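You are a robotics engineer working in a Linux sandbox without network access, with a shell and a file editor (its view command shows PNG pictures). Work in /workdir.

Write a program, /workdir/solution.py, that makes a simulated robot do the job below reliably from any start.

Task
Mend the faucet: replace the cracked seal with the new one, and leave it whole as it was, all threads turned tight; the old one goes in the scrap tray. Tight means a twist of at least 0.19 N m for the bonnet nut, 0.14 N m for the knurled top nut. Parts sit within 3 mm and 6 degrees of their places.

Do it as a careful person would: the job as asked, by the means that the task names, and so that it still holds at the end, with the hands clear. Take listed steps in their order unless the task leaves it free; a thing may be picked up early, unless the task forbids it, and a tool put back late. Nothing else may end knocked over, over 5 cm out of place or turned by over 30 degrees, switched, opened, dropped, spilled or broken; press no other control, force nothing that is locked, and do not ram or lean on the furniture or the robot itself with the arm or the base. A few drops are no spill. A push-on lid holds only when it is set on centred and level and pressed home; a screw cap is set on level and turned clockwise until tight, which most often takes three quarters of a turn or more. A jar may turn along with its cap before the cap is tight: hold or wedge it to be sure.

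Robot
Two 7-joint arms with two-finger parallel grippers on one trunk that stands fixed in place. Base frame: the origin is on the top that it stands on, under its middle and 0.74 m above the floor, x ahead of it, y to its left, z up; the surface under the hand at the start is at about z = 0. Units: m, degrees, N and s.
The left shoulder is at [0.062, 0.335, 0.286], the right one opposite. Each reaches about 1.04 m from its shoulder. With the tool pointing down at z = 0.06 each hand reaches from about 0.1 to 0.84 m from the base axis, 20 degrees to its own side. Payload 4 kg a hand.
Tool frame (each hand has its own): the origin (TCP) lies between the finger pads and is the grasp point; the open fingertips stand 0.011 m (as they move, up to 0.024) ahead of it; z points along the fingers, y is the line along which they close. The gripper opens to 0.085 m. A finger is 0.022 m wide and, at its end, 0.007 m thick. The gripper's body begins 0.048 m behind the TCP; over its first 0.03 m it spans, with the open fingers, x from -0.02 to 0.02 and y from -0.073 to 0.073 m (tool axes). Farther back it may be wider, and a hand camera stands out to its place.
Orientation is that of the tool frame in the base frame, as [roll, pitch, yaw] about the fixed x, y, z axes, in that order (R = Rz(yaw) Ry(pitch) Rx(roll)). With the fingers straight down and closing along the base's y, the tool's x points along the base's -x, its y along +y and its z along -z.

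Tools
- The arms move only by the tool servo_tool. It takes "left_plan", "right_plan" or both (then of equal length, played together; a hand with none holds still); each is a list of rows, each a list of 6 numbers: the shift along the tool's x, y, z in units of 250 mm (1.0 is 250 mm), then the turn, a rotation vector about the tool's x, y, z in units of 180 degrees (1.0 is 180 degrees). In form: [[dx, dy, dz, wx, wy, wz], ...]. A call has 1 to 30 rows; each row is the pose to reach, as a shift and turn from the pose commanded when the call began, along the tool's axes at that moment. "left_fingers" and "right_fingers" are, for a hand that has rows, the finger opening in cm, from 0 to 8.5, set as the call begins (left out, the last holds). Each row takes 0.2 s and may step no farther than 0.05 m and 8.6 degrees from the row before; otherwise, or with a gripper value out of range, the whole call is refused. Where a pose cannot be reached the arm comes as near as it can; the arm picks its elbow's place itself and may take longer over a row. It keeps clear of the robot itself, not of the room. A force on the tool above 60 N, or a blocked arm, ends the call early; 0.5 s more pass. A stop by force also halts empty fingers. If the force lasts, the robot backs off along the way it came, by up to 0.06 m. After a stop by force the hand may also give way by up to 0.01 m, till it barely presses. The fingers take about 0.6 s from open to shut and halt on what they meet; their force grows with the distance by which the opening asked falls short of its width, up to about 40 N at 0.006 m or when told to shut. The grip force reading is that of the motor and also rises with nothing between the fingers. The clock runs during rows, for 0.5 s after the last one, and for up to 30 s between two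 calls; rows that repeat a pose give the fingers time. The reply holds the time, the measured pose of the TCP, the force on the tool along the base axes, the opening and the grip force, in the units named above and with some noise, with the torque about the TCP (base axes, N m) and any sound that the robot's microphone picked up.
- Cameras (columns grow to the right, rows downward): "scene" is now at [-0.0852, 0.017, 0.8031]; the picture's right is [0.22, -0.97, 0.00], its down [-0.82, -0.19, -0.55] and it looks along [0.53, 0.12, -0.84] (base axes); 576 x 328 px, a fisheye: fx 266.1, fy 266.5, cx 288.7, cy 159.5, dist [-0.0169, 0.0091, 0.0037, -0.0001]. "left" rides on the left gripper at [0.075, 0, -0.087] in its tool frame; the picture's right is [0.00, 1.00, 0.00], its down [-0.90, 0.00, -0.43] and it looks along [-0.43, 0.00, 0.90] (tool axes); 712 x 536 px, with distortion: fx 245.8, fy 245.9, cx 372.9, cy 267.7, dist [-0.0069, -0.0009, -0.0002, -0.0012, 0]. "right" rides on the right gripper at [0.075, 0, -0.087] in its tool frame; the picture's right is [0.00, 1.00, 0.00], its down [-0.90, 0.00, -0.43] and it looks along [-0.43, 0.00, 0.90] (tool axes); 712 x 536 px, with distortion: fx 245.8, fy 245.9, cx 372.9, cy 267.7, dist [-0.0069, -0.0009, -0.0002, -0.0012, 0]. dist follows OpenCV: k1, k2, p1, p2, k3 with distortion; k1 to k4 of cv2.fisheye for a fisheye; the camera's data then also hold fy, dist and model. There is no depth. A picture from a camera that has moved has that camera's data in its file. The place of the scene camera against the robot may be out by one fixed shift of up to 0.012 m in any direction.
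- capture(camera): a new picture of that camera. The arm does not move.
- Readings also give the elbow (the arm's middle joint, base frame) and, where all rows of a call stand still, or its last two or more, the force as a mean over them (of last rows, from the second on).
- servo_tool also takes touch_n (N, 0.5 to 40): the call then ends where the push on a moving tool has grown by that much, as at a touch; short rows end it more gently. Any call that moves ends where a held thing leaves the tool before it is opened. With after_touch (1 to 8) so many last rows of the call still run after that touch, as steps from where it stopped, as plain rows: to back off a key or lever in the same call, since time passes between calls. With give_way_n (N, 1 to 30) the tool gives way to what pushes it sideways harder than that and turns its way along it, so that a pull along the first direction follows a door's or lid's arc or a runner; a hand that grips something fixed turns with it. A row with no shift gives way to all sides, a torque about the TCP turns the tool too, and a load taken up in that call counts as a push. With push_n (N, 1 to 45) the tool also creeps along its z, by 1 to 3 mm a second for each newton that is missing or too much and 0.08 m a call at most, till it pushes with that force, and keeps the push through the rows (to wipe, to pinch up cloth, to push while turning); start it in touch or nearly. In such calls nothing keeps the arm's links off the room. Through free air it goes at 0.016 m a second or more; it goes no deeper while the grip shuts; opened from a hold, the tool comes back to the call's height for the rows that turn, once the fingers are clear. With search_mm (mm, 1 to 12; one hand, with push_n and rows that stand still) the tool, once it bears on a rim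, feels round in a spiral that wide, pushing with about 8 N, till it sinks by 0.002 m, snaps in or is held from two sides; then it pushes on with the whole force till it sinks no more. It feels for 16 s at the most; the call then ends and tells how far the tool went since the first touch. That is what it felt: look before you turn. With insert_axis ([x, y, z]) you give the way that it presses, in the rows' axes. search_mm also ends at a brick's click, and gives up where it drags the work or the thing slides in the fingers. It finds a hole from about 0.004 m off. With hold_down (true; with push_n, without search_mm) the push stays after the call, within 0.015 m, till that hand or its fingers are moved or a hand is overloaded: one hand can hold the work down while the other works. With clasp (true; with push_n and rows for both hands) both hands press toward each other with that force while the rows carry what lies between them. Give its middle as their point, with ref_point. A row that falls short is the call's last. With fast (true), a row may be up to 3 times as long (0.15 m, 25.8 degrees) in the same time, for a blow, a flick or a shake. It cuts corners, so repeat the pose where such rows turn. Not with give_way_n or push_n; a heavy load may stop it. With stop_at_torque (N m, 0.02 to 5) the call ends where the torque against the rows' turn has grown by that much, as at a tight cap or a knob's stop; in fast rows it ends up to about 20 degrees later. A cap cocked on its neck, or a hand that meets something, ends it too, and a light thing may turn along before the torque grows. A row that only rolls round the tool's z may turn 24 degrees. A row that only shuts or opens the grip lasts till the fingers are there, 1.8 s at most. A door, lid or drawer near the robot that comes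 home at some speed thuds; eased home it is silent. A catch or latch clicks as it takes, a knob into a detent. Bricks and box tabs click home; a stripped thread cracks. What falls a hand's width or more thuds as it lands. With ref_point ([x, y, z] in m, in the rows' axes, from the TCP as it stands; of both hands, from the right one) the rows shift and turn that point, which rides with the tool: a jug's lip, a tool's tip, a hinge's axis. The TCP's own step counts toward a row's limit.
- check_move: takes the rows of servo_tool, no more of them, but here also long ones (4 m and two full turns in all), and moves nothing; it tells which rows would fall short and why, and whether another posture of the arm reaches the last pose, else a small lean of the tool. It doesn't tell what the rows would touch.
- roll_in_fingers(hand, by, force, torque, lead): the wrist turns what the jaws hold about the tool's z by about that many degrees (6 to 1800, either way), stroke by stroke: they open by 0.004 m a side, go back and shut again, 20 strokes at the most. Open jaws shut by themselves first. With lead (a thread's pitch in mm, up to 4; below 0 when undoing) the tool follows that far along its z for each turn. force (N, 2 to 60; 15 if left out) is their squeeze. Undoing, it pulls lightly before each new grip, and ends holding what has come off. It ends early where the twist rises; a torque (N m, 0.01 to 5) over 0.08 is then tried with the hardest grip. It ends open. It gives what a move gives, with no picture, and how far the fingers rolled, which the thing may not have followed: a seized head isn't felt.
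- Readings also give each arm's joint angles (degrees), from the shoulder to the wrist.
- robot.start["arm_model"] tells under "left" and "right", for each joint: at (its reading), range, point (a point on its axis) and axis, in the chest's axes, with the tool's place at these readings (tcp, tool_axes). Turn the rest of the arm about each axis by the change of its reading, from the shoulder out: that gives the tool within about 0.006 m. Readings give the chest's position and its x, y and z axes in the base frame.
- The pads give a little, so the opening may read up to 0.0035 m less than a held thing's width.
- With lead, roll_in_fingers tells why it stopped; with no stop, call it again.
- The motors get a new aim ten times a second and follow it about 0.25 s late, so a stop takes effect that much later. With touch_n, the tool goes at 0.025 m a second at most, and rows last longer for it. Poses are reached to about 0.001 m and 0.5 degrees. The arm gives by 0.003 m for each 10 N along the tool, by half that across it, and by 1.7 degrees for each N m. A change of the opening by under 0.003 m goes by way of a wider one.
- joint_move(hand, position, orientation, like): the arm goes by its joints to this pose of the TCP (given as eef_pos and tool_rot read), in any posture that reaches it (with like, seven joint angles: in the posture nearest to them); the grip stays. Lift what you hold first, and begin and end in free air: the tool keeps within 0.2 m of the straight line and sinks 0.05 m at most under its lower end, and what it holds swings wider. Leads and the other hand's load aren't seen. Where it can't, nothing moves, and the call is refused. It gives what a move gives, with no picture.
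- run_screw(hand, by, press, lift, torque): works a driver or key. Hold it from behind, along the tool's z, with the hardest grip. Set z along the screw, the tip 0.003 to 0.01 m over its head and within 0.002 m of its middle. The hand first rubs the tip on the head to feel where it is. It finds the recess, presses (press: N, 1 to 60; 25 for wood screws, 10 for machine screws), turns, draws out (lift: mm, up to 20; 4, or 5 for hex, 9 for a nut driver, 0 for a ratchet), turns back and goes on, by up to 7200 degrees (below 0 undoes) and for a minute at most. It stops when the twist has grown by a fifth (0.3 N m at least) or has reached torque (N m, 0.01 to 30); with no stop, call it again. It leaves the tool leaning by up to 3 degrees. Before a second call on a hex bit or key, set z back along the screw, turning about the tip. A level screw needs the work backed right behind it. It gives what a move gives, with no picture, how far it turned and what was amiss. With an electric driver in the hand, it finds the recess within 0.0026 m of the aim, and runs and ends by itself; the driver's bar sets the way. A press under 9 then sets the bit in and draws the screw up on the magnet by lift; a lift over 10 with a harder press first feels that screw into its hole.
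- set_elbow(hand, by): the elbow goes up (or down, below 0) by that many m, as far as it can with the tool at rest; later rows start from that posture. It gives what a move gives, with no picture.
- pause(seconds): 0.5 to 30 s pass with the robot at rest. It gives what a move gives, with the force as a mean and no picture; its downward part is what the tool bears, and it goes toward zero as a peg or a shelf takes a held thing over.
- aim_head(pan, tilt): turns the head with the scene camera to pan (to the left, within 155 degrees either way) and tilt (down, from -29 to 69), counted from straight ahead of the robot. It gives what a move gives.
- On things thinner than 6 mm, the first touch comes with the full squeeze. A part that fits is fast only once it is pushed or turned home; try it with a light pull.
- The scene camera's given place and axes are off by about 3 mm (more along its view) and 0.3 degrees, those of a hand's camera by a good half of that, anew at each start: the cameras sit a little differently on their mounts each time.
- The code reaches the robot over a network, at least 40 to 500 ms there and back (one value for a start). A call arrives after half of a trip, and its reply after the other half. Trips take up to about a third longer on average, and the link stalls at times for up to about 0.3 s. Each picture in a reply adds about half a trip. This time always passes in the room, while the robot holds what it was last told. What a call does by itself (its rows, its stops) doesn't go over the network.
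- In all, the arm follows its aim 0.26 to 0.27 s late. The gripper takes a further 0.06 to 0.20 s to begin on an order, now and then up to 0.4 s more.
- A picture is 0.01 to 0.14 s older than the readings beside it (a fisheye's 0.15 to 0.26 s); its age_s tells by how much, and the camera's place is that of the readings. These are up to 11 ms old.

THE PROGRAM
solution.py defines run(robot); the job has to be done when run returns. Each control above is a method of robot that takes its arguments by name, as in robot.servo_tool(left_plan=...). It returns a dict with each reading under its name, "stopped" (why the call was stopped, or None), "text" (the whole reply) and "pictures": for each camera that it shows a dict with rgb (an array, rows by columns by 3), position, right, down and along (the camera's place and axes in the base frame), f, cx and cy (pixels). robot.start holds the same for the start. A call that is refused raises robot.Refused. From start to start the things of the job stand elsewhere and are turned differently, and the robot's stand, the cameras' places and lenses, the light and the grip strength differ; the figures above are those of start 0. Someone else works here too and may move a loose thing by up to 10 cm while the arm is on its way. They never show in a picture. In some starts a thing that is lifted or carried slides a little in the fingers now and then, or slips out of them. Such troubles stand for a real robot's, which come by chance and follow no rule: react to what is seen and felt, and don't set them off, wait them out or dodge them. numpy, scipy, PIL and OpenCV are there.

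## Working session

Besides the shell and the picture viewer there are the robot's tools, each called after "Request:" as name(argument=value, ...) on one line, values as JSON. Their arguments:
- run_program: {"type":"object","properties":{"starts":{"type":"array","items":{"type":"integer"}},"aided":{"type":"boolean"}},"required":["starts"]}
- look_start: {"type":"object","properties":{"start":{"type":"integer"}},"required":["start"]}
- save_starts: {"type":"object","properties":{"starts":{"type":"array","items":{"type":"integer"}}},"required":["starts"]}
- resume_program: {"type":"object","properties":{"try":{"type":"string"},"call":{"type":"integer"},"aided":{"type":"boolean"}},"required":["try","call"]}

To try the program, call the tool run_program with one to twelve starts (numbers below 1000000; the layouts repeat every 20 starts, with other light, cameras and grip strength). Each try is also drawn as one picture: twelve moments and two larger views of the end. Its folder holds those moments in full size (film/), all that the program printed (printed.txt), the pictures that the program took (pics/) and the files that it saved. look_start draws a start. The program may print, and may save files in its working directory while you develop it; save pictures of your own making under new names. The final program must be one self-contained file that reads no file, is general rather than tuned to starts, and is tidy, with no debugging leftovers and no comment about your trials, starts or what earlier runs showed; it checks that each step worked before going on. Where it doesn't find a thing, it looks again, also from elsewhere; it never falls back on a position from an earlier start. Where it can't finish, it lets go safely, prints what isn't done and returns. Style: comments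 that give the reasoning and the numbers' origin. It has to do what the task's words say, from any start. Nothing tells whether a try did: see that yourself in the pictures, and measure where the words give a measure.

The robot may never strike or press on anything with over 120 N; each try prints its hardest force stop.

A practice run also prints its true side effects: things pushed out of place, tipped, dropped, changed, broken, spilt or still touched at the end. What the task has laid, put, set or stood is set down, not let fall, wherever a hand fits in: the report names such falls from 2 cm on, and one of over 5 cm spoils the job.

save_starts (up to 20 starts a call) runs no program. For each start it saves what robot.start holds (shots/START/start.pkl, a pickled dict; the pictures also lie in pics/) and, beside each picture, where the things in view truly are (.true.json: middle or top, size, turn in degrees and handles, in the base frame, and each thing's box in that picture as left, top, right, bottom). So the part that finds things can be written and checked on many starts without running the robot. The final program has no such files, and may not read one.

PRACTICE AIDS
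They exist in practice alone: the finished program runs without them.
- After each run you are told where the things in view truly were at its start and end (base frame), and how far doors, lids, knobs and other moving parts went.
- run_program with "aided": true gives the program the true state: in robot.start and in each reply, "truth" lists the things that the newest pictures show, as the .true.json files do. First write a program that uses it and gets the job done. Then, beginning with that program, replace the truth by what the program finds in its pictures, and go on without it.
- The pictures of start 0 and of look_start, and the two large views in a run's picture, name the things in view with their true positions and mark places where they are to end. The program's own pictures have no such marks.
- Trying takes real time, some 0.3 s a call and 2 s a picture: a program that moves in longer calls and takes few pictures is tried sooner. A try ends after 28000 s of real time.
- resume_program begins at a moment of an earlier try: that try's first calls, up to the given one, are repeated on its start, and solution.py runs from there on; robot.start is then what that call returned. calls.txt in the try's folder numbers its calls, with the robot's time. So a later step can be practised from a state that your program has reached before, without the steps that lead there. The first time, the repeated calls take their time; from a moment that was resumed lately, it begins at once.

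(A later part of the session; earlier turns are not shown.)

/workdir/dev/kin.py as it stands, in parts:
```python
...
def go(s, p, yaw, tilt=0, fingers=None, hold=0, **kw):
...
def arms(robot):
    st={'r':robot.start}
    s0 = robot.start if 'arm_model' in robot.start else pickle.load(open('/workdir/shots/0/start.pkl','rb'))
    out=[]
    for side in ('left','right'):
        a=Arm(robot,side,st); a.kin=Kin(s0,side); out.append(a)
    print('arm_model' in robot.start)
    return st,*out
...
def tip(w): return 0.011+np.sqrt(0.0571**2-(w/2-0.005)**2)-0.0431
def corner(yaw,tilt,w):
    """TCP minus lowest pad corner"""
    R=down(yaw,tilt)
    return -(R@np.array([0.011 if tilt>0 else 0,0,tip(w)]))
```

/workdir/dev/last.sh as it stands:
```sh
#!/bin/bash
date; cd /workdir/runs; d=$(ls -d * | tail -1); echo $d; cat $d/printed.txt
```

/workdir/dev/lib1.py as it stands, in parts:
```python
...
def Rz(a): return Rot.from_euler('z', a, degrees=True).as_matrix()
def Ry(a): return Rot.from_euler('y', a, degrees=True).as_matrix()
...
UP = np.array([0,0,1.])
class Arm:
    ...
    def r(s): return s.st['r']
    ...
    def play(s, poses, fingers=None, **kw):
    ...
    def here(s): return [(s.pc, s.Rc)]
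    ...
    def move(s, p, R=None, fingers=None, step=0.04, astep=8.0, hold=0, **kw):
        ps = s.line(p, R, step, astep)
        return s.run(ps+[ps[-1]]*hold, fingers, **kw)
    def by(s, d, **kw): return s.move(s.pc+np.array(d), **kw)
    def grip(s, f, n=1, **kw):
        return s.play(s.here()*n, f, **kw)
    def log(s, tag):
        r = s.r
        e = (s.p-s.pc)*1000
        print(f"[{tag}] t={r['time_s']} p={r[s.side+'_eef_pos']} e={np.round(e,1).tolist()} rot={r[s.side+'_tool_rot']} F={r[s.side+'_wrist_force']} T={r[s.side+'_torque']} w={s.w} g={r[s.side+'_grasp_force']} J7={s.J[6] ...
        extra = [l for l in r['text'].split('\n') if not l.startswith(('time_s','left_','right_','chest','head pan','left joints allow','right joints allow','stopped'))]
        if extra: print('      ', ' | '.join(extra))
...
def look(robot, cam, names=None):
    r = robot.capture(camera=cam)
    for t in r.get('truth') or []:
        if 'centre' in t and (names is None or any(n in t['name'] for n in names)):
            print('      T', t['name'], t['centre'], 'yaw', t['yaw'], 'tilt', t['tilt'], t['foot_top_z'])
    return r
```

View /workdir/pics/m.png

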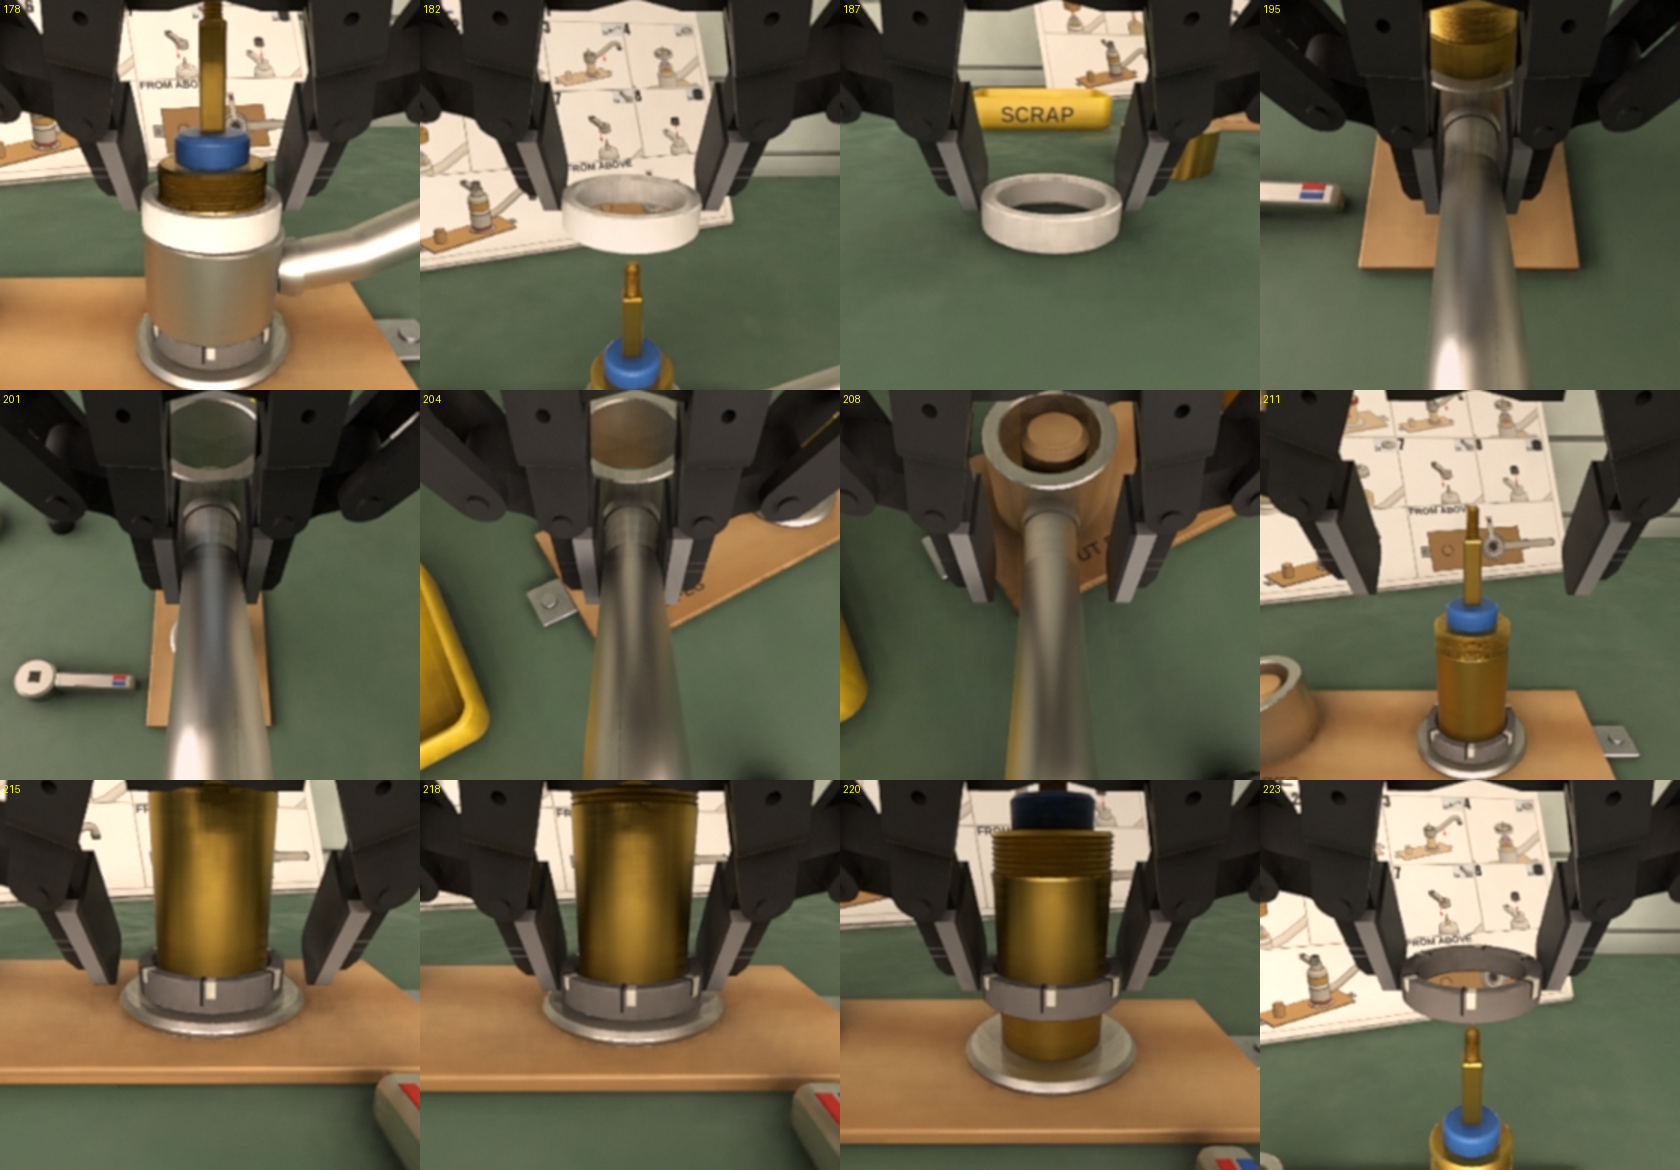

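```bash
cd /workdir/dev && tail -2 ../runs/007_start0/calls.txt; cat > e7.py <<'EOF'
A=np.array([0.5,0.06,0])
def play4(L,tag):
    p0=L.pc.copy()
    for d in ([1,0,0],[-1,0,0]):
        L.move(p0+0.005*np.array(d),touch_n=2,step=0.002); L.log(tag+str(d))
    L.move(p0)
def run(robot):
    st,L,Rr=arms(robot)
    th=38; yaw=-90
    c=corner(yaw,th,0.048)
    T=np.array([0.77,0.06,0])
    L.go(T+c+0.13*UP,-60,th); L.log('tray'); look(robot,'left',['crack'])
    L.go(T+c+0.045*UP,-60,20); 
    L.move(T+c+0.0*UP,touch_n=3); L.log('tray'); look(robot,'left',['crack'])
    L.grip(5.8); L.by([0,0,0.15]); look(robot,'left',['crack'])
    S=np.array([0.381,0.265,0])
    L.go(S+c+0.15*UP,yaw,th,fingers=6.6); L.move(S+c+0.02*UP); look(robot,'left',['new'])
    L.move(S+c+0.0015*UP,touch_n=3); L.log('at new')
    L.grip(0); L.log('shut'); look(robot,'left',['new'])
    L.by([0,0,0.14]); L.move(A+c+0.14*UP); L.log('over'); look(robot,'left',['new'])
    L.move(A+c+0.09*UP); L.move(A+c+0.04*UP,touch_n=3); L.log('on')
    play4(L,'seal')
    L.move(A+c+0.005*UP,touch_n=3); L.log('seated'); look(robot,'left',['new'])
    L.grip(6.4); L.by([0,0.0,0.03]); L.by([0,0.04,0.1]); look(robot,'left',['new'])
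    peg=A+[0.11,0,0]; a=-120
    G=np.array([-0.052,0,0.041-0.010+tip(0.018)-0.019])
    piv=np.array([-0.024,0,0])
    Rt=Ry(-8)
    G2=peg+0.006*UP+Rz(a)@(piv+Rt@(G-piv))
    L.go(G2+0.14*UP,a,8,fingers=4.0); L.move(G2+0.02*UP);L.move(G2,touch_n=3); L.log('at tube')
    L.grip(0); L.log('shut'); look(robot,'left',['spout'])
    L.by([0,0,0.05],step=0.01); L.by([0,0,0.11])
    G3=A+G+0.019*UP
    L.go(G3+0.125*UP,0,0); L.log('over'); look(robot,'left',['spout'])
    L.move(G3+0.07*UP); L.move(G3+0.02*UP,touch_n=4); L.log('on');look(robot,'left',['spout'])
    if L.r['stopped']:
        L.play(L.here()*3,push_n=8,search_mm=4); L.log('search')
    play4(L,'spout')
    L.move(G3-0.005*UP,touch_n=4); L.log('seated');look(robot,'left',['spout'])
    L.grip(4.0); L.by([0,0,0.13]); look(robot,'left',['spout','new'])
    P=np.array([0.761,0.299,0])
    L.go(P+c+0.15*UP,yaw,th,fingers=6.6); L.move(P+c+0.02*UP); L.move(P+c+0.0025*UP,touch_n=3); L.grip(0); L.log('ring')
    L.by([0,0,0.14]); L.move(A+c+0.14*UP); L.log('over'); look(robot,'left',['ring'])
    L.move(A+c+0.09*UP); L.move(A+c+0.05*UP,touch_n=3); L.log('on'); look(robot,'left',['ring'])
    L.grip(6.4); L.by([0,0.04,0.1]); look(robot,'left',['ring'])
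    B=np.array([0.699,0.22,0])
    L.go(B+0.18*UP,270,0,fingers=6.6); L.move(B+0.04*UP); look(robot,'left',['bonnet']); L.move(B+0.0255*UP,touch_n=3); L.grip(0); L.log('bonnet')
    L.by([0,0,0.14]); L.go(A+0.165*UP,-60,0); L.log('over'); look(robot,'left',['bonnet'])
    L.move(A+0.115*UP); L.move(A+0.08*UP,touch_n=4); L.log('on'); look(robot,'left',['bonnet'])
    L.log('end')
EOF
cat lib1.py kin.py e7.py > ../solution.py
```

```text
179 376.6 s servo_tool
180 376.7 s capture
```

Request:
resume_program(try="007_start0", call=179, aided=true)

```text
start 0: the program crashed; ended at 451 s after 51 calls; force stops 0; side effects: none; picture: runs/008_start0/film.png
truly, at the start (base frame, m): new seal middle [0.381, 0.265, 0.005], turned 137.0 degrees; swivel spout middle [0.431, 0.06, 0.055], turned -180.0 degrees; glide ring middle [0.499, 0.06, 0.059], turned -180.0 degrees; dome trim middle [0.5, 0.06, 0.094], turned -180.0 degrees; faucet lever middle [0.5, 0.03, 0.111], turned -180.0 degrees; bonnet nut middle [0.5, 0.06, 0.079], turned -180.0 degrees; knurled top nut middle [0.5, 0.06, 0.129], turned -180.0 degrees; cracked seal middle [0.5, 0.06, 0.014], turned -180.0 degrees; scrap tray top [0.77, 0.06, 0.004], turned -180.0 degrees; faucet leaflet middle [0.591, -0.294, 0.133], turned -161.0 degrees
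truly, at the end (base frame, m): new seal middle [0.5, 0.06, 0.014], turned 138.0 degrees; swivel spout middle [0.431, 0.06, 0.053], turned -180.0 degrees; glide ring middle [0.761, 0.299, 0.006], turned -178.0 degrees; dome trim middle [0.619, 0.28, 0.009], turned 180.0 degrees; faucet lever middle [0.462, 0.158, 0.008], turned 179.0 degrees; bonnet nut middle [0.699, 0.22, 0.014], turned -31.0 degrees; knurled top nut middle [0.621, 0.2, 0.009], turned 13.0 degrees; cracked seal middle [0.769, 0.065, 0.009], turned -149.0 degrees; scrap tray top [0.77, 0.06, 0.004], turned -180.0 degrees; scrap tray middle [0.77, 0.06, 0.013], turned -180.0 degrees
436.1 p=[0.4474, 0.0601, 0.076] e=[-0.6, 0.1, 0.1] rot=[-179.9, 0.0, 179.9] F=[-2.7, -0.8, -1.0] T=[0.06, -0.03, -0.04] w=0.0186 g=40.2 J7=141.2
      T swivel spout [0.432, 0.06, 0.074] yaw -180.0 tilt 1 [0.036, 0.111]
[spout[1, 0, 0]] t=437.5 p=[0.4474, 0.0602, 0.0761] e=[0.0, 0.0, 0.0] rot=[180.0, 0.0, 179.9] F=[-0.4, -1.5, -2.8] T=[-0.05, -0.02, -0.06] w=0.0186 g=39.4 J7=141.1 STOP=stopped in row 3 (left hand): the force on the tool changed by as much as was asked; the commanded pose now lies on the row's line, as far along as the tool got
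[spout[-1, 0, 0]] t=438.8 p=[0.4467, 0.0602, 0.0764] e=[0.0, 0.0, 0.0] rot=[180.0, 0.1, 179.9] F=[-0.2, 0.0, -2.2] T=[0.05, -0.05, -0.02] w=0.0186 g=40.3 J7=141.0 STOP=stopped in row 3 (left hand): the force on the tool changed by as much as was asked; the commanded pose now lies on the row's line, as far along as the tool got
[seated] t=441.5 p=[0.4476, 0.0604, 0.0573] e=[0.0, 0.0, 0.0] rot=[180.0, 0.1, 180.0] F=[-1.2, -0.3, -2.0] T=[-0.01, -0.07, 0.0] w=0.0186 g=40.0 J7=140.4 STOP=stopped in row 1 (left hand): the force on the tool changed by as much as was asked; the commanded pose now lies on the row's line, as far along as the tool got
      T swivel spout [0.432, 0.06, 0.055] yaw -180.0 tilt 1 [0.017, 0.093]
      T new seal [0.5, 0.06, 0.014] yaw 138.0 tilt 0 [0.009, 0.019]
      T swivel spout [0.431, 0.06, 0.053] yaw -180.0 tilt 2 [0.013, 0.094]
Traceback (most recent call last):
  File "solution.py", line 177, in run
    L.go(P+c+0.15*UP,yaw,th,fingers=6.6); L.move(P+c+0.02*UP); L.move(P+c+0.0025*UP,touch_n=3); L.grip(0); L.log('ring')
    ~~~~^^^^^^^^^^^^^^^^^^^^^^^^^^^^^^^^
  File "solution.py", line 117, in go
    return s.run(ps+[ps[-1]]*hold, fingers, **kw)
           ~~~~~^^^^^^^^^^^^^^^^^^^^^^^^^^^^^^^^^
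  File "solution.py", line 53, in run
    r = s.play(poses[k:k+30], fingers if k==0 else None, **kw)
  File "solution.py", line 33, in play
    r = s.st['r'] = s.robot.servo_tool(**a, **kw)
                    ~~~~~~~~~~~~~~~~~~^^^^^^^^^^^
Refused: row 1 steps farther than a row can; nothing moved
```

```bash
/workdir/dev/last.sh | sed 's/STOP=stopped in row \([0-9]*\) (left hand): the force on the tool changed.*/TOUCH \1/' | head -60; ls /workdir/runs/008*/pics | grep png | xargs
```

```text
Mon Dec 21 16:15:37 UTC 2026
008_start0
True
[tray] t=380.3 p=[0.7687, 0.0648, 0.1536] e=[-1.3, 0.1, -0.3] rot=[179.9, 38.0, 119.8] F=[-0.5, -0.2, 0.2] T=[0.05, -0.05, -0.02] w=0.0478 g=38.5 J7=-91.2
      T cracked seal [0.772, 0.059, 0.136] yaw -149.0 tilt 2 [0.13, 0.141]
[tray] t=384.6 p=[0.7696, 0.0644, 0.0347] e=[0.0, 0.0, 0.0] rot=[179.8, 20.1, 119.8] F=[-1.3, -0.1, 0.5] T=[-0.03, -0.01, -0.01] w=0.0478 g=37.8 J7=-109.0 TOUCH 2
      T cracked seal [0.77, 0.063, 0.015] yaw -149.0 tilt 16 [0.004, 0.027]
      T cracked seal [0.769, 0.065, 0.009] yaw -149.0 tilt 0 [0.004, 0.014]
      T new seal [0.381, 0.265, 0.005] yaw 137.0 tilt 0 [0.0, 0.01]
[at new] t=395.4 p=[0.3796, 0.269, 0.0287] e=[-1.4, -0.7, 3.3] rot=[-179.7, 38.1, 90.5] F=[0.7, 0.5, 1.0] T=[0.0, 0.04, 0.0] w=0.0657 g=0.0 J7=1.9
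[shut] t=397.2 p=[0.3797, 0.2692, 0.0287] e=[-1.3, -0.5, 3.3] rot=[-179.7, 38.1, 90.5] F=[0.3, -0.7, -0.5] T=[0.01, 0.02, 0.02] w=0.0463 g=39.9 J7=1.8
      T new seal [0.38, 0.265, 0.005] yaw 137.0 tilt 0 [0.0, 0.01]
[over] t=401.7 p=[0.5, 0.0649, 0.1653] e=[0.0, 0.2, 1.4] rot=[-179.7, 38.1, 90.5] F=[0.2, 0.1, -0.6] T=[-0.02, -0.03, -0.02] w=0.0463 g=40.3 J7=-50.3
      T new seal [0.5, 0.061, 0.142] yaw 137.0 tilt 0 [0.137, 0.147]
[on] t=406.4 p=[0.5, 0.0638, 0.0648] e=[0.0, -0.9, 0.9] rot=[-179.6, 38.1, 90.5] F=[0.0, 0.1, 0.0] T=[-0.01, 0.0, 0.0] w=0.0463 g=39.3 J7=-36.6
[seal[1, 0, 0]] t=407.6 p=[0.5006, 0.0639, 0.0652] e=[0.0, 0.0, 0.0] rot=[-179.7, 38.0, 90.5] F=[-1.4, -0.6, -0.6] T=[0.01, -0.04, -0.02] w=0.0463 g=39.4 J7=-36.7 TOUCH 3
[seal[-1, 0, 0]] t=408.9 p=[0.4995, 0.0638, 0.0652] e=[0.0, 0.0, 0.0] rot=[-179.7, 38.1, 90.5] F=[-0.2, -0.7, -0.6] T=[0.02, 0.01, 0.03] w=0.0463 g=39.7 J7=-36.5 TOUCH 3
[seated] t=411.1 p=[0.5001, 0.0647, 0.0564] e=[0.0, 0.0, 0.0] rot=[-179.7, 38.0, 90.5] F=[-0.3, -1.1, -1.3] T=[0.0, 0.03, 0.03] w=0.0463 g=40.0 J7=-35.5 TOUCH 1
      T new seal [0.5, 0.061, 0.033] yaw 137.0 tilt 0 [0.028, 0.038]
      T new seal [0.5, 0.06, 0.014] yaw 138.0 tilt 0 [0.009, 0.019]
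[at tube] t=419.8 p=[0.6387, 0.109, 0.0387] e=[0.3, -0.2, 0.1] rot=[180.0, 7.9, 59.9] F=[-0.2, -0.1, 0.6] T=[-0.02, -0.02, -0.01] w=0.0398 g=0.1 J7=-51.9
[shut] t=421.1 p=[0.6388, 0.109, 0.0392] e=[0.4, -0.2, 0.6] rot=[180.0, 7.9, 59.9] F=[0.3, -0.4, 0.6] T=[0.01, 0.04, -0.01] w=0.0186 g=40.0 J7=-51.9
      T swivel spout [0.646, 0.122, 0.035] yaw 60.0 tilt 8 [-0.014, 0.084]
[over] t=432.0 p=[0.4478, 0.0603, 0.1824] e=[-0.2, 0.3, 1.5] rot=[-179.9, 0.1, 180.0] F=[-0.2, -0.1, -2.4] T=[0.02, -0.03, -0.01] w=0.0186 g=39.9 J7=142.2
      T swivel spout [0.433, 0.06, 0.18] yaw -180.0 tilt 1 [0.143, 0.217]
[on] t=436.1 p=[0.4474, 0.0601, 0.076] e=[-0.6, 0.1, 0.1] rot=[-179.9, 0.0, 179.9] F=[-2.7, -0.8, -1.0] T=[0.06, -0.03, -0.04] w=0.0186 g=40.2 J7=141.2
      T swivel spout [0.432, 0.06, 0.074] yaw -180.0 tilt 1 [0.036, 0.111]
[spout[1, 0, 0]] t=437.5 p=[0.4474, 0.0602, 0.0761] e=[0.0, 0.0, 0.0] rot=[180.0, 0.0, 179.9] F=[-0.4, -1.5, -2.8] T=[-0.05, -0.02, -0.06] w=0.0186 g=39.4 J7=141.1 TOUCH 3
[spout[-1, 0, 0]] t=438.8 p=[0.4467, 0.0602, 0.0764] e=[0.0, 0.0, 0.0] rot=[180.0, 0.1, 179.9] F=[-0.2, 0.0, -2.2] T=[0.05, -0.05, -0.02] w=0.0186 g=40.3 J7=141.0 TOUCH 3
[seated] t=441.5 p=[0.4476, 0.0604, 0.0573] e=[0.0, 0.0, 0.0] rot=[180.0, 0.1, 180.0] F=[-1.2, -0.3, -2.0] T=[-0.01, -0.07, 0.0] w=0.0186 g=40.0 J7=140.4 TOUCH 1
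      T swivel spout [0.432, 0.06, 0.055] yaw -180.0 tilt 1 [0.017, 0.093]
      T new seal [0.5, 0.06, 0.014] yaw 138.0 tilt 0 [0.009, 0.019]
      T swivel spout [0.431, 0.06, 0.053] yaw -180.0 tilt 2 [0.013, 0.094]
Traceback (most recent call last):
  File "solution.py", line 177, in run
    L.go(P+c+0.15*UP,yaw,th,fingers=6.6); L.move(P+c+0.02*UP); L.move(P+c+0.0025*UP,touch_n=3); L.grip(0); L.log('ring')
    ~~~~^^^^^^^^^^^^^^^^^^^^^^^^^^^^^^^^
  File "solution.py", line 117, in go
    return s.run(ps+[ps[-1]]*hold, fingers, **kw)
           ~~~~~^^^^^^^^^^^^^^^^^^^^^^^^^^^^^^^^^
  File "solution.py", line 53, in run
    r = s.play(poses[k:k+30], fingers if k==0 else None, **kw)
  File "solution.py", line 33, in play
    r = s.st['r'] = s.robot.servo_tool(**a, **kw)
                    ~~~~~~~~~~~~~~~~~~^^^^^^^^^^^
Refused: row 1 steps farther than a row can; nothing moved
225_left.png 228_left.png 231_left.png 235_left.png 238_left.png 241_left.png 248_left.png 253_left.png 258_left.png 263_left.png 267_left.png 272_left.png 275_left.png
```

```bash
cd /workdir/dev && tail -4 ../runs/008_start0/calls.txt; cat > lib2.py <<'EOF'
import numpy as np, cv2, json, pickle
from scipy.spatial.transform import Rotation as Rot
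UP = np.array([0,0,1.])
def Rz(a): return Rot.from_euler('z', a, degrees=True).as_matrix()
def Ry(a): return Rot.from_euler('y', a, degrees=True).as_matrix()
def expm(w): return Rot.from_rotvec(w).as_matrix()
def logm(R): return Rot.from_matrix(R).as_rotvec()
def down(yaw, tilt=0.0): return Rz(yaw) @ Ry(-tilt) @ np.diag([-1., 1, -1])
def wrap(a): return (a+180)%360-180
def yaw_of(R): return np.degrees(np.arctan2(-R[0,1], R[1,1]))
def tip(w): return 0.011+np.sqrt(0.0571**2-(w/2-0.005)**2)-0.0431
def corner(yaw,tilt,w): return -(down(yaw,tilt)@np.array([0.011 if tilt>0 else 0,0,tip(w)]))
class Kin:
    def __init__(s, start, side):
        m = start['arm_model'][side]
        C = np.array(start['chest axes'], float).T; o = np.array(start['chest position'], float)
        s.q0 = np.radians(m['at']); s.lim = np.radians(m['range'])
        s.pt = np.array(m['point'])@C.T+o; s.ax = np.array(m['axis'])@C.T
        s.ax /= np.linalg.norm(s.ax,axis=1)[:,None]
        s.tcp = C@m['tcp']+o; s.R = Rot.from_matrix(C@np.array(m['tool_axes']).T).as_matrix()
    def fk(s, q):
        R, t = np.eye(3), np.zeros(3); pts=[]; axs=[]
        Q = expm(s.ax*(q-s.q0)[:,None])
        for i in range(7):
            pts.append(R@s.pt[i]+t); axs.append(R@s.ax[i])
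            t = t+R@(s.pt[i]-Q[i]@s.pt[i]); R = R@Q[i]
        return R@s.tcp+t, R@s.R, np.array(pts), np.array(axs)
    def follow(s, q, poses):
        q = np.array(q, float); out=[]
        for p,R in poses:
            for it in range(8):
                pp,RR,pts,axs = s.fk(q)
                e = np.r_[p-pp, 0.3*logm(R@RR.T)]
                if np.linalg.norm(e)<1e-3: break
                J = np.vstack([np.cross(axs, pp-pts).T, 0.3*axs.T])
                q += J.T@np.linalg.solve(J@J.T+1e-4*np.eye(6), e)
            out.append(q.copy())
        return np.array(out), np.linalg.norm(e)
NOISE=np.diag([0.0003**2]*3+[np.radians(0.15)**2]*3)
class Arm:
    def __init__(s, robot, side, st):
        s.robot, s.side, s.st = robot, side, st
        s.kin=Kin(robot.start, side)
        s.pc, s.Rc, s.P = s.p, s.R, NOISE.copy()
    @property
    def r(s): return s.st['r']
    @property
    def p(s): return np.array(s.r[s.side+'_eef_pos'], float)
    @property
    def R(s): return Rot.from_euler('xyz', s.r[s.side+'_tool_rot'], degrees=True).as_matrix()
    @property
    def F(s): return np.array(s.r[s.side+'_wrist_force'], float)
    @property
    def T(s): return np.array(s.r[s.side+'_torque'], float)
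    @property
    def w(s): return s.r[s.side+'_width']
    @property
    def J(s): return s.r[s.side+'_joint angles']
    def play(s, poses, fingers=None, held=False, **kw):
        rows = [[*map(float, s.Rc.T@(p-s.pc)/0.25), *map(float, logm(s.Rc.T@R)/np.pi)] for p,R in poses]
        a = {s.side+'_plan': rows}
        if fingers is not None: a[s.side+'_fingers'] = fingers
        r = s.st['r'] = s.robot.servo_tool(**a, **kw)
        p, R = poses[-1]; d = p-s.pc; dist=np.linalg.norm(d)
        A=np.eye(6); A[:3,3:]=-np.cross(np.eye(3), d)
        s.P=A@s.P@A.T+NOISE*(0.03+2*dist)
        if r['stopped'] or 'push_n' in kw or 'give_way_n' in kw or 'out of reach' in r['text']:
            turn=np.linalg.norm(logm(s.Rc.T@R))
            if r['stopped'] and 'row\'s line' in r['stopped'] and dist>1e-4 and turn<0.01 and 'push_n' not in kw:
                u=d/dist; p=s.pc+u*((s.p-s.pc)@u); s.P[:3,:3]+=np.outer(u,u)*1e-6
            else:
                s.pc,s.Rc,s.P=s.p-s.R@((s.R.T@s.F)*[0.00015,0.00015,0.0003]),s.R,NOISE*2
                return r
        s.pc, s.Rc = np.array(p, float), R
        s.e=(s.p-s.pc)*1000
        if not held and np.linalg.norm(s.F)<3.2:
            K=s.P@np.linalg.inv(s.P+NOISE)
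            x=K@np.r_[s.p-s.pc, logm(s.R@s.Rc.T)]
            s.pc=s.pc+x[:3]; s.Rc=expm(x[3:])@s.Rc; s.P=s.P-K@s.P
        return r
    def line(s, p, R=None, step=0.045, astep=8.3, frm=None, turn=None):
        p0, R0 = frm or (s.pc, s.Rc)
        R = R0 if R is None else R
        d = np.array(p, float)-p0
        turn = wrap(yaw_of(R)-yaw_of(R0)) if turn is None else turn
        w = logm(R0.T@Rz(-turn)@R)
        n = max(1, int(np.ceil(max(np.linalg.norm(d)/step, (abs(turn)+np.degrees(np.linalg.norm(w)))/astep))))
        return [(p0+d*k/n, Rz(turn*k/n)@R0@expm(w*k/n)) for k in range(1,n+1)]
    def roll(s, by, frm=None, astep=23.5):
        p0, R0 = frm or (s.pc, s.Rc)
        n = max(1,int(np.ceil(abs(by)/astep)))
        return [(p0, R0@Rz(by*k/n)) for k in range(1,n+1)]
    def here(s): return [(s.pc, s.Rc)]
    def run(s, poses, fingers=None, **kw):
        for k in range(0, len(poses), 30):
            r = s.play(poses[k:k+30], fingers if k==0 else None, **kw)
            if r['stopped']: break
        return r
    def move(s, p, R=None, fingers=None, step=0.045, hold=0, **kw):
        ps = s.line(p, R, step)
        return s.run(ps+[ps[-1]]*hold, fingers, **kw)
    def go(s, p, yaw, tilt=0, fingers=None, hold=0, **kw):
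        R=down(yaw,tilt); d=wrap(yaw-yaw_of(s.Rc)); best=None
        for dd in (d, d-360*np.sign(d+1e-9)):
            ps=s.line(p,R,turn=dd,astep=8.0)
            qs,e = s.kin.follow(np.radians(s.J), ps)
            c=abs(qs[-1,6])
            if best is None or c<best[0]-0.35: best=(c,ps)
        ps=best[1]
        return s.run(ps+[ps[-1]]*hold, fingers, **kw)
    def by(s, d, **kw): return s.move(s.pc+np.array(d), **kw)
    def grip(s, f, n=1, **kw):
        return s.play(s.here()*n, f, held=True, **kw)
    def log(s, tag):
        r = s.r
        e = getattr(s,'e',np.zeros(3))
        stop=(r['stopped'] or '').replace("the force on the tool changed by as much as was asked; the commanded pose now lies on the row's line, as far along as the tool got",'TOUCH').replace('stopped in ','').replace(' (left hand)','')
        print(f"[{tag}] t={r['time_s']} p={r[s.side+'_eef_pos']} e={np.round(e,1).tolist()} rot={r[s.side+'_tool_rot']} F={r[s.side+'_wrist_force']} T={r[s.side+'_torque']} w={s.w} J7={s.J[6]} {stop}")
        extra = [l for l in r['text'].split('\n') if not l.startswith(('time_s','left_','right_','chest','head pan','left joints allow','right joints allow','stopped','stops so'))]
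        if extra: print('      ', ' | '.join(extra))
def look(robot, cam, names=None):
    r = robot.capture(camera=cam); out={}
    for t in r.get('truth') or []:
        if 'centre' in t:
            out[t['name']]=t
            if (names is None or any(n in t['name'] for n in names)):
                print('      T', t['name'], t['centre'], 'yaw', t['yaw'], 'tilt', t['tilt'], t['foot_top_z'])
    return out
def arms(robot):
    st={'r':robot.start}
    return st,Arm(robot,'left',st),Arm(robot,'right',st)
EOF
cat > e8.py <<'EOF'
A=np.array([0.5,0.06,0])
def run(robot):
    st,L,Rr=arms(robot)
    th=38; yaw=-90
    c=corner(yaw,th,0.048)
    P=np.array([0.761,0.299,0])
    L.go(P+c+0.15*UP,yaw,th,fingers=6.6); L.go(P+c+0.02*UP,yaw,th); L.move(P+c+0.003*UP,touch_n=3); L.grip(0); L.log('ring')
    L.by([0,0,0.14]); L.go(A+c+0.14*UP,yaw,th); L.log('over'); look(robot,'left',['ring'])
    L.go(A+c+0.09*UP+[0,0.0015,0],yaw,th); L.log('a'); L.move(A+c+0.05*UP+[0,0.0015,0],touch_n=7); L.log('on'); look(robot,'left',['ring'])
    L.grip(6.4); L.by([0,0.04,0.1]); look(robot,'left',['ring'])
    B=np.array([0.699,0.22,0])
    L.go(B+0.18*UP,270,0,fingers=6.6); L.go(B+0.04*UP,270); look(robot,'left',['bonnet']); L.move(B+0.0255*UP,touch_n=3); L.grip(0); L.log('bonnet')
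    L.by([0,0,0.14]); L.go(A+0.165*UP,285,0); L.log('over'); look(robot,'left',['bonnet'])
    L.go(A+0.115*UP,285); L.move(A+0.08*UP,touch_n=4); L.log('on'); look(robot,'left',['bonnet'])
    L.by([0,0,-0.0015],hold=2); L.log('press')
    z=L.p[2]
    for k in range(9):
        p0=np.array([*A[:2],z-0.0015])
        ps=L.here()+L.line(p0)
        ps+=L.roll(329, ps[-1])
        L.play(ps, 0, held=True, stop_at_torque=0.12); L.log(f'do{k}')
        if k<2 or L.r['stopped']: look(robot,'left',['bonnet'])
        if L.r['stopped']: break
        z-=0.00137
        ps=L.here()+L.line(np.array([*A[:2],z]))
        ps+=L.roll(-329, ps[-1])
        L.play(ps, 6.0); L.log('back')
    L.play(L.here()*4,held=True); L.log('rest')
    for k in range(5):
        L.play(L.roll(2)+L.roll(2)*3,held=True); L.log('more')
        if abs(L.T[2])>0.35: break
    look(robot,'left',['bonnet','ring','spout'])
    L.grip(6.5); L.by([0,0,0.07]); L.log('end')
EOF
cat lib2.py e8.py > ../solution.py
```

```text
226 442.8 s servo_tool
227 444.4 s servo_tool
228 444.5 s capture
229 450.5 s servo_tool
```

Request:
resume_program(try="008_start0", call=228, aided=true)

```text
start 0: the program crashed; ended at 450 s after 2 calls; force stops 0; side effects: none; picture: runs/009_start0/film.png
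truly, at the start (base frame, m): new seal middle [0.381, 0.265, 0.005], turned 137.0 degrees; swivel spout middle [0.431, 0.06, 0.055], turned -180.0 degrees; glide ring middle [0.499, 0.06, 0.059], turned -180.0 degrees; dome trim middle [0.5, 0.06, 0.094], turned -180.0 degrees; faucet lever middle [0.5, 0.03, 0.111], turned -180.0 degrees; bonnet nut middle [0.5, 0.06, 0.079], turned -180.0 degrees; knurled top nut middle [0.5, 0.06, 0.129], turned -180.0 degrees; cracked seal middle [0.5, 0.06, 0.014], turned -180.0 degrees; scrap tray top [0.77, 0.06, 0.004], turned -180.0 degrees; faucet leaflet middle [0.591, -0.294, 0.133], turned -161.0 degrees
truly, at the end (base frame, m): new seal middle [0.5, 0.061, 0.014], turned 137.0 degrees; swivel spout middle [0.431, 0.06, 0.053], turned -180.0 degrees; glide ring middle [0.761, 0.299, 0.006], turned -178.0 degrees; dome trim middle [0.619, 0.28, 0.009], turned 180.0 degrees; faucet lever middle [0.462, 0.158, 0.008], turned 179.0 degrees; bonnet nut middle [0.699, 0.22, 0.014], turned -31.0 degrees; knurled top nut middle [0.621, 0.2, 0.009], turned 13.0 degrees; cracked seal middle [0.769, 0.065, 0.009], turned -149.0 degrees; scrap tray top [0.77, 0.06, 0.004], turned -180.0 degrees; scrap tray middle [0.77, 0.06, 0.013], turned -180.0 degrees
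Traceback (most recent call last):
  File "solution.py", line 138, in run
    L.go(P+c+0.15*UP,yaw,th,fingers=6.6); L.go(P+c+0.02*UP,yaw,th); L.move(P+c+0.003*UP,touch_n=3); L.grip(0); L.log('ring')
    ~~~~^^^^^^^^^^^^^^^^^^^^^^^^^^^^^^^^
  File "solution.py", line 110, in go
    return s.run(ps+[ps[-1]]*hold, fingers, **kw)
           ~~~~~^^^^^^^^^^^^^^^^^^^^^^^^^^^^^^^^^
  File "solution.py", line 96, in run
    r = s.play(poses[k:k+30], fingers if k==0 else None, **kw)
  File "solution.py", line 63, in play
    r = s.st['r'] = s.robot.servo_tool(**a, **kw)
                    ~~~~~~~~~~~~~~~~~~^^^^^^^^^^^
Refused: row 1 steps farther than a row can; nothing moved
```

```bash
/workdir/dev/last.sh | head -24; ls /workdir/runs/009*/pics | grep png | xargs
```

```text
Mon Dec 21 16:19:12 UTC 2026
009_start0
Traceback (most recent call last):
  File "solution.py", line 138, in run
    L.go(P+c+0.15*UP,yaw,th,fingers=6.6); L.go(P+c+0.02*UP,yaw,th); L.move(P+c+0.003*UP,touch_n=3); L.grip(0); L.log('ring')
    ~~~~^^^^^^^^^^^^^^^^^^^^^^^^^^^^^^^^
  File "solution.py", line 110, in go
    return s.run(ps+[ps[-1]]*hold, fingers, **kw)
           ~~~~~^^^^^^^^^^^^^^^^^^^^^^^^^^^^^^^^^
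  File "solution.py", line 96, in run
    r = s.play(poses[k:k+30], fingers if k==0 else None, **kw)
  File "solution.py", line 63, in play
    r = s.st['r'] = s.robot.servo_tool(**a, **kw)
                    ~~~~~~~~~~~~~~~~~~^^^^^^^^^^^
Refused: row 1 steps farther than a row can; nothing moved
277_left.png
```

```bash
cd /workdir/dev && python3 - <<'EOF'
s=open('lib2.py').read()
a=s.index("    def go(s, p, yaw"); b=s.index("    def by(s, d")
s=s[:a]+'''    def go(s, p, yaw, tilt=0, fingers=None, hold=0, **kw):
        R=down(yaw,tilt); d=wrap(yaw-yaw_of(s.Rc)); best=None
        for dd in (d, d-360*np.sign(d+1e-9)):
            if abs(dd)>70:
                y0=yaw_of(s.Rc)
                ps=s.line(s.pc,down(y0)); ps+=s.line(p,down(yaw),turn=dd,frm=ps[-1]); ps+=s.line(p,R,frm=ps[-1])
            else: ps=s.line(p,R,turn=dd)
            qs,e = s.kin.follow(np.radians(s.J), ps)
            c=abs(qs[-1,6])
            if best is None or c<best[0]-0.35: best=(c,ps)
        ps=best[1]+[best[1][-1]]*hold
        while ps:
            ps=s.line(*ps[0])+ps[1:]
            r=s.play(ps[:30],fingers,**kw); ps=ps[30:]; fingers=None
            if r['stopped']: break
        return r
'''+s[b:]
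open('lib2.py','w').write(s)
EOF
cat lib2.py e8.py > ../solution.py
```

```text
(no output)
```

Request:
resume_program(try="008_start0", call=228, aided=true)

```text
start 0: the program ran to its end; ended at 575 s after 51 calls; force stops 0; side effects: none; picture: runs/010_start0/film.png
truly, at the start (base frame, m): new seal middle [0.381, 0.265, 0.005], turned 137.0 degrees; swivel spout middle [0.431, 0.06, 0.055], turned -180.0 degrees; glide ring middle [0.499, 0.06, 0.059], turned -180.0 degrees; dome trim middle [0.5, 0.06, 0.094], turned -180.0 degrees; faucet lever middle [0.5, 0.03, 0.111], turned -180.0 degrees; bonnet nut middle [0.5, 0.06, 0.079], turned -180.0 degrees; knurled top nut middle [0.5, 0.06, 0.129], turned -180.0 degrees; cracked seal middle [0.5, 0.06, 0.014], turned -180.0 degrees; scrap tray top [0.77, 0.06, 0.004], turned -180.0 degrees; faucet leaflet middle [0.591, -0.294, 0.133], turned -161.0 degrees
truly, at the end (base frame, m): new seal middle [0.499, 0.06, 0.014], turned 136.0 degrees; swivel spout middle [0.432, 0.062, 0.055], turned 178.0 degrees; glide ring middle [0.5, 0.06, 0.059], turned 176.0 degrees; dome trim middle [0.619, 0.28, 0.009], turned 180.0 degrees; faucet lever middle [0.462, 0.158, 0.008], turned 179.0 degrees; bonnet nut middle [0.5, 0.06, 0.079], turned -4.0 degrees; knurled top nut middle [0.621, 0.2, 0.009], turned 13.0 degrees; cracked seal middle [0.769, 0.065, 0.009], turned -149.0 degrees; scrap tray middle [0.77, 0.06, 0.013], turned -180.0 degrees; faucet leaflet middle [0.591, -0.294, 0.133], turned -161.0 degrees
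0.2, -0.4] rot=[-179.9, 0.2, 105.0] F=[-0.3, -0.6, 0.0] T=[-0.01, -0.03, 0.01] w=0.0599 J7=-93.6 
[do3] t=530.0 p=[0.4998, 0.0604, 0.0933] e=[-0.2, 0.4, -0.1] rot=[180.0, 0.4, 135.8] F=[-0.8, 0.3, 3.0] T=[-0.13, 0.09, 0.0] w=0.05 J7=145.3 
[back] t=536.1 p=[0.4999, 0.0597, 0.093] e=[-0.1, -0.3, -0.5] rot=[179.9, 0.2, 105.1] F=[-0.1, -0.3, -0.1] T=[0.0, -0.03, -0.02] w=0.0602 J7=-92.9 
[do4] t=542.1 p=[0.5, 0.0602, 0.0913] e=[0.0, 0.2, -0.7] rot=[-180.0, 0.3, 136.0] F=[-1.7, -1.0, -0.5] T=[-0.03, 0.03, 0.04] w=0.0499 J7=142.6 
[back] t=548.0 p=[0.4999, 0.0602, 0.0916] e=[-0.1, 0.2, -0.6] rot=[-180.0, 0.1, 105.1] F=[0.2, 0.3, -0.8] T=[0.01, 0.0, 0.03] w=0.0598 J7=-94.2 
[do5] t=553.7 p=[0.5, 0.0603, 0.0902] e=[0.0, 0.3, -0.5] rot=[-180.0, 0.2, 135.9] F=[-1.6, 0.4, 0.0] T=[0.3, -0.17, -0.06] w=0.0503 J7=143.1 
[back] t=559.6 p=[0.4996, 0.0599, 0.0901] e=[-0.4, -0.1, -0.7] rot=[-179.9, 0.2, 105.0] F=[0.5, 0.2, -0.3] T=[-0.03, 0.03, -0.01] w=0.0598 J7=-91.2 
[do6] t=563.4 p=[0.4999, 0.0601, 0.0895] e=[-0.4, -0.1, -0.7] rot=[-179.9, -0.1, -64.3] F=[0.6, -0.2, 0.6] T=[-0.03, 0.04, -0.18] w=0.0495 J7=24.9 row 11: the torque grew by the amount asked; the commanded pose is now the measured one
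      T bonnet nut [0.5, 0.06, 0.079] yaw 2.0 tilt 0 [0.065, 0.093]
[rest] t=565.1 p=[0.4999, 0.0601, 0.0896] e=[0.1, -0.0, 0.3] rot=[-179.9, -0.1, -64.3] F=[1.3, -1.8, 0.6] T=[-0.05, -0.04, -0.17] w=0.0495 J7=24.9 
[more] t=566.6 p=[0.4998, 0.0602, 0.0895] e=[-0.0, 0.1, 0.2] rot=[-179.9, -0.1, -65.5] F=[1.4, -3.5, -0.5] T=[0.01, 0.01, 0.18] w=0.0495 J7=25.9 
[more] t=568.1 p=[0.4998, 0.0602, 0.0895] e=[-0.0, 0.1, 0.2] rot=[-179.9, -0.2, -67.6] F=[1.6, -1.8, -0.4] T=[0.0, 0.0, 0.21] w=0.0495 J7=27.6 
[more] t=569.6 p=[0.4996, 0.0607, 0.0898] e=[-0.2, 0.6, 0.5] rot=[-179.9, -0.2, -69.6] F=[0.1, 0.0, 0.5] T=[0.01, 0.0, 0.21] w=0.0495 J7=29.3 
[more] t=571.0 p=[0.4996, 0.0607, 0.0898] e=[-0.2, 0.6, 0.5] rot=[-179.9, -0.2, -71.2] F=[-0.3, -0.9, 0.5] T=[-0.01, 0.0, 0.26] w=0.0495 J7=30.6 
[more] t=572.5 p=[0.4996, 0.0608, 0.0898] e=[-0.2, 0.7, 0.5] rot=[-179.9, -0.2, -73.8] F=[0.4, 1.1, -0.1] T=[-0.02, 0.0, 0.13] w=0.0491 J7=32.7 
      T swivel spout [0.432, 0.062, 0.055] yaw 178.0 tilt 1 [0.017, 0.092]
      T glide ring [0.5, 0.06, 0.059] yaw 176.0 tilt 0 [0.053, 0.065]
      T bonnet nut [0.5, 0.06, 0.079] yaw -4.0 tilt 0 [0.064, 0.093]
[end] t=574.9 p=[0.4996, 0.0614, 0.1595] e=[-0.2, 1.3, 0.2] rot=[-179.8, -0.3, -73.8] F=[-0.4, -0.2, 0.9] T=[0.0, 0.02, 0.0] w=0.0656 J7=34.1
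```

```bash
/workdir/dev/last.sh | head -28; ls /workdir/runs/010*/pics | grep png | xargs
```

```text
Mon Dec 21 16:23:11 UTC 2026
010_start0
[ring] t=459.4 p=[0.7611, 0.3038, 0.027] e=[0.1, -0.0, -0.0] rot=[-180.0, 37.8, 89.8] F=[0.4, -0.2, -0.5] T=[0.0, 0.03, -0.02] w=0.0468 J7=-66.7 
[over] t=464.5 p=[0.5016, 0.0643, 0.1649] e=[1.6, -0.4, 1.0] rot=[179.9, 38.0, 89.9] F=[0.3, 0.3, -0.1] T=[0.03, 0.0, 0.04] w=0.0468 J7=-53.0 
      T glide ring [0.502, 0.059, 0.143] yaw -178.0 tilt 0 [0.138, 0.149]
[a] t=465.9 p=[0.5007, 0.0663, 0.1142] e=[0.7, 0.1, 0.3] rot=[179.9, 38.1, 89.9] F=[-0.8, -0.5, 0.1] T=[-0.01, -0.02, 0.01] w=0.0468 J7=-44.8 
[on] t=468.4 p=[0.5003, 0.0659, 0.0806] e=[0.2, -0.3, -0.0] rot=[179.4, 38.2, 89.4] F=[0.2, 0.8, 2.2] T=[0.03, -0.03, 0.04] w=0.0468 J7=-39.1 row 1: TOUCH
      T glide ring [0.501, 0.06, 0.059] yaw -178.0 tilt 0 [0.053, 0.065]
      T glide ring [0.5, 0.06, 0.06] yaw -179.0 tilt 2 [0.053, 0.066]
      T bonnet nut [0.699, 0.22, 0.014] yaw -31.0 tilt 0 [0.0, 0.029]
[bonnet] t=479.1 p=[0.6989, 0.22, 0.0253] e=[0.0, -0.0, -0.0] rot=[179.7, -0.2, 90.1] F=[0.4, 0.2, -0.4] T=[0.02, 0.0, 0.0] w=0.0499 J7=-79.4 
[over] t=482.5 p=[0.5005, 0.0607, 0.165] e=[0.5, 0.7, 0.0] rot=[179.8, -0.2, 104.8] F=[0.8, 0.6, -1.2] T=[-0.03, 0.02, 0.03] w=0.0499 J7=-108.8 
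      T bonnet nut [0.5, 0.061, 0.154] yaw -17.0 tilt 0 [0.139, 0.168]
[on] t=485.5 p=[0.5002, 0.0596, 0.099] e=[0.0, -0.4, -0.0] rot=[180.0, 0.2, 105.1] F=[-1.0, -0.3, 0.3] T=[-0.01, -0.03, 0.01] w=0.0499 J7=-104.9 row 1: TOUCH
      T bonnet nut [0.5, 0.06, 0.088] yaw -16.0 tilt 0 [0.073, 0.102]
[press] t=487.0 p=[0.5002, 0.0596, 0.099] e=[-0.0, -0.2, 1.5] rot=[180.0, 0.2, 105.1] F=[-0.8, 0.4, 2.8] T=[-0.02, -0.05, 0.02] w=0.0499 J7=-104.9 
[do0] t=492.7 p=[0.5005, 0.0598, 0.0974] e=[0.5, -0.2, -0.1] rot=[-180.0, 0.5, 136.2] F=[2.5, 1.6, 1.8] T=[-0.2, 0.14, 0.05] w=0.0499 J7=143.5 
      T bonnet nut [0.5, 0.06, 0.086] yaw 15.0 tilt 0 [0.072, 0.101]
[back] t=499.9 p=[0.5001, 0.0593, 0.0961] e=[0.1, -0.7, -1.5] rot=[-179.9, 0.1, 105.2] F=[0.7, -0.5, 0.0] T=[-0.01, -0.03, 0.0] w=0.06 J7=-95.6 
[do1] t=505.9 p=[0.5006, 0.0596, 0.0948] e=[0.6, -0.4, -1.3] rot=[-179.9, 0.4, 136.0] F=[1.2, 0.3, -0.6] T=[-0.09, 0.0, 0.01] w=0.0498 J7=146.0 
      T bonnet nut [0.5, 0.06, 0.085] yaw 46.0 tilt 0 [0.071, 0.099]
[back] t=512.1 p=[0.4999, 0.0597, 0.0962] e=[-0.1, -0.3, -0.1] rot=[180.0, 0.2, 105.0] F=[-0.3, 0.4, -0.2] T=[0.02, 0.0, 0.02] w=0.0599 J7=-97.0 
[do2] t=518.0 p=[0.5001, 0.0602, 0.0946] e=[0.1, 0.2, -0.2] rot=[180.0, 0.4, 135.8] F=[2.8, 1.4, 0.7] T=[0.06, -0.05, -0.06] w=0.0502 J7=146.6 
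[back] t=523.9 p=[0.499, 0.0598, 0.0945] e=[-1.0, -0.2, -0.4] rot=[-179.9, 0.2, 105.0] F=[-0.3, -0.6, 0.0] T=[-0.01, -0.03, 0.01] w=0.0599 J7=-93.6 
[do3] t=530.0 p=[0.4998, 0.0604, 0.0933] e=[-0.2, 0.4, -0.1] rot=[180.0, 0.4, 135.8] F=[-0.8, 0.3, 3.0] T=[-0.13, 0.09, 0.0] w=0.05 J7=145.3 
[back] t=536.1 p=[0.4999, 0.0597, 0.093] e=[-0.1, -0.3, -0.5] rot=[179.9, 0.2, 105.1] F=[-0.1, -0.3, -0.1] T=[0.0, -0.03, -0.02] w=0.0602 J7=-92.9 
[do4] t=542.1 p=[0.5, 0.0602, 0.0913] e=[0.0, 0.2, -0.7] rot=[-180.0, 0.3, 136.0] F=[-1.7, -1.0, -0.5] T=[-0.03, 0.03, 0.04] w=0.0499 J7=142.6 
[back] t=548.0 p=[0.4999, 0.0602, 0.0916] e=[-0.1, 0.2, -0.6] rot=[-180.0, 0.1, 105.1] F=[0.2, 0.3, -0.8] T=[0.01, 0.0, 0.03] w=0.0598 J7=-94.2 
278_left.png 286_left.png 290_left.png 293_left.png 296_left.png 301_left.png 304_left.png 307_left.png 311_left.png 324_left.png 331_left.png
```

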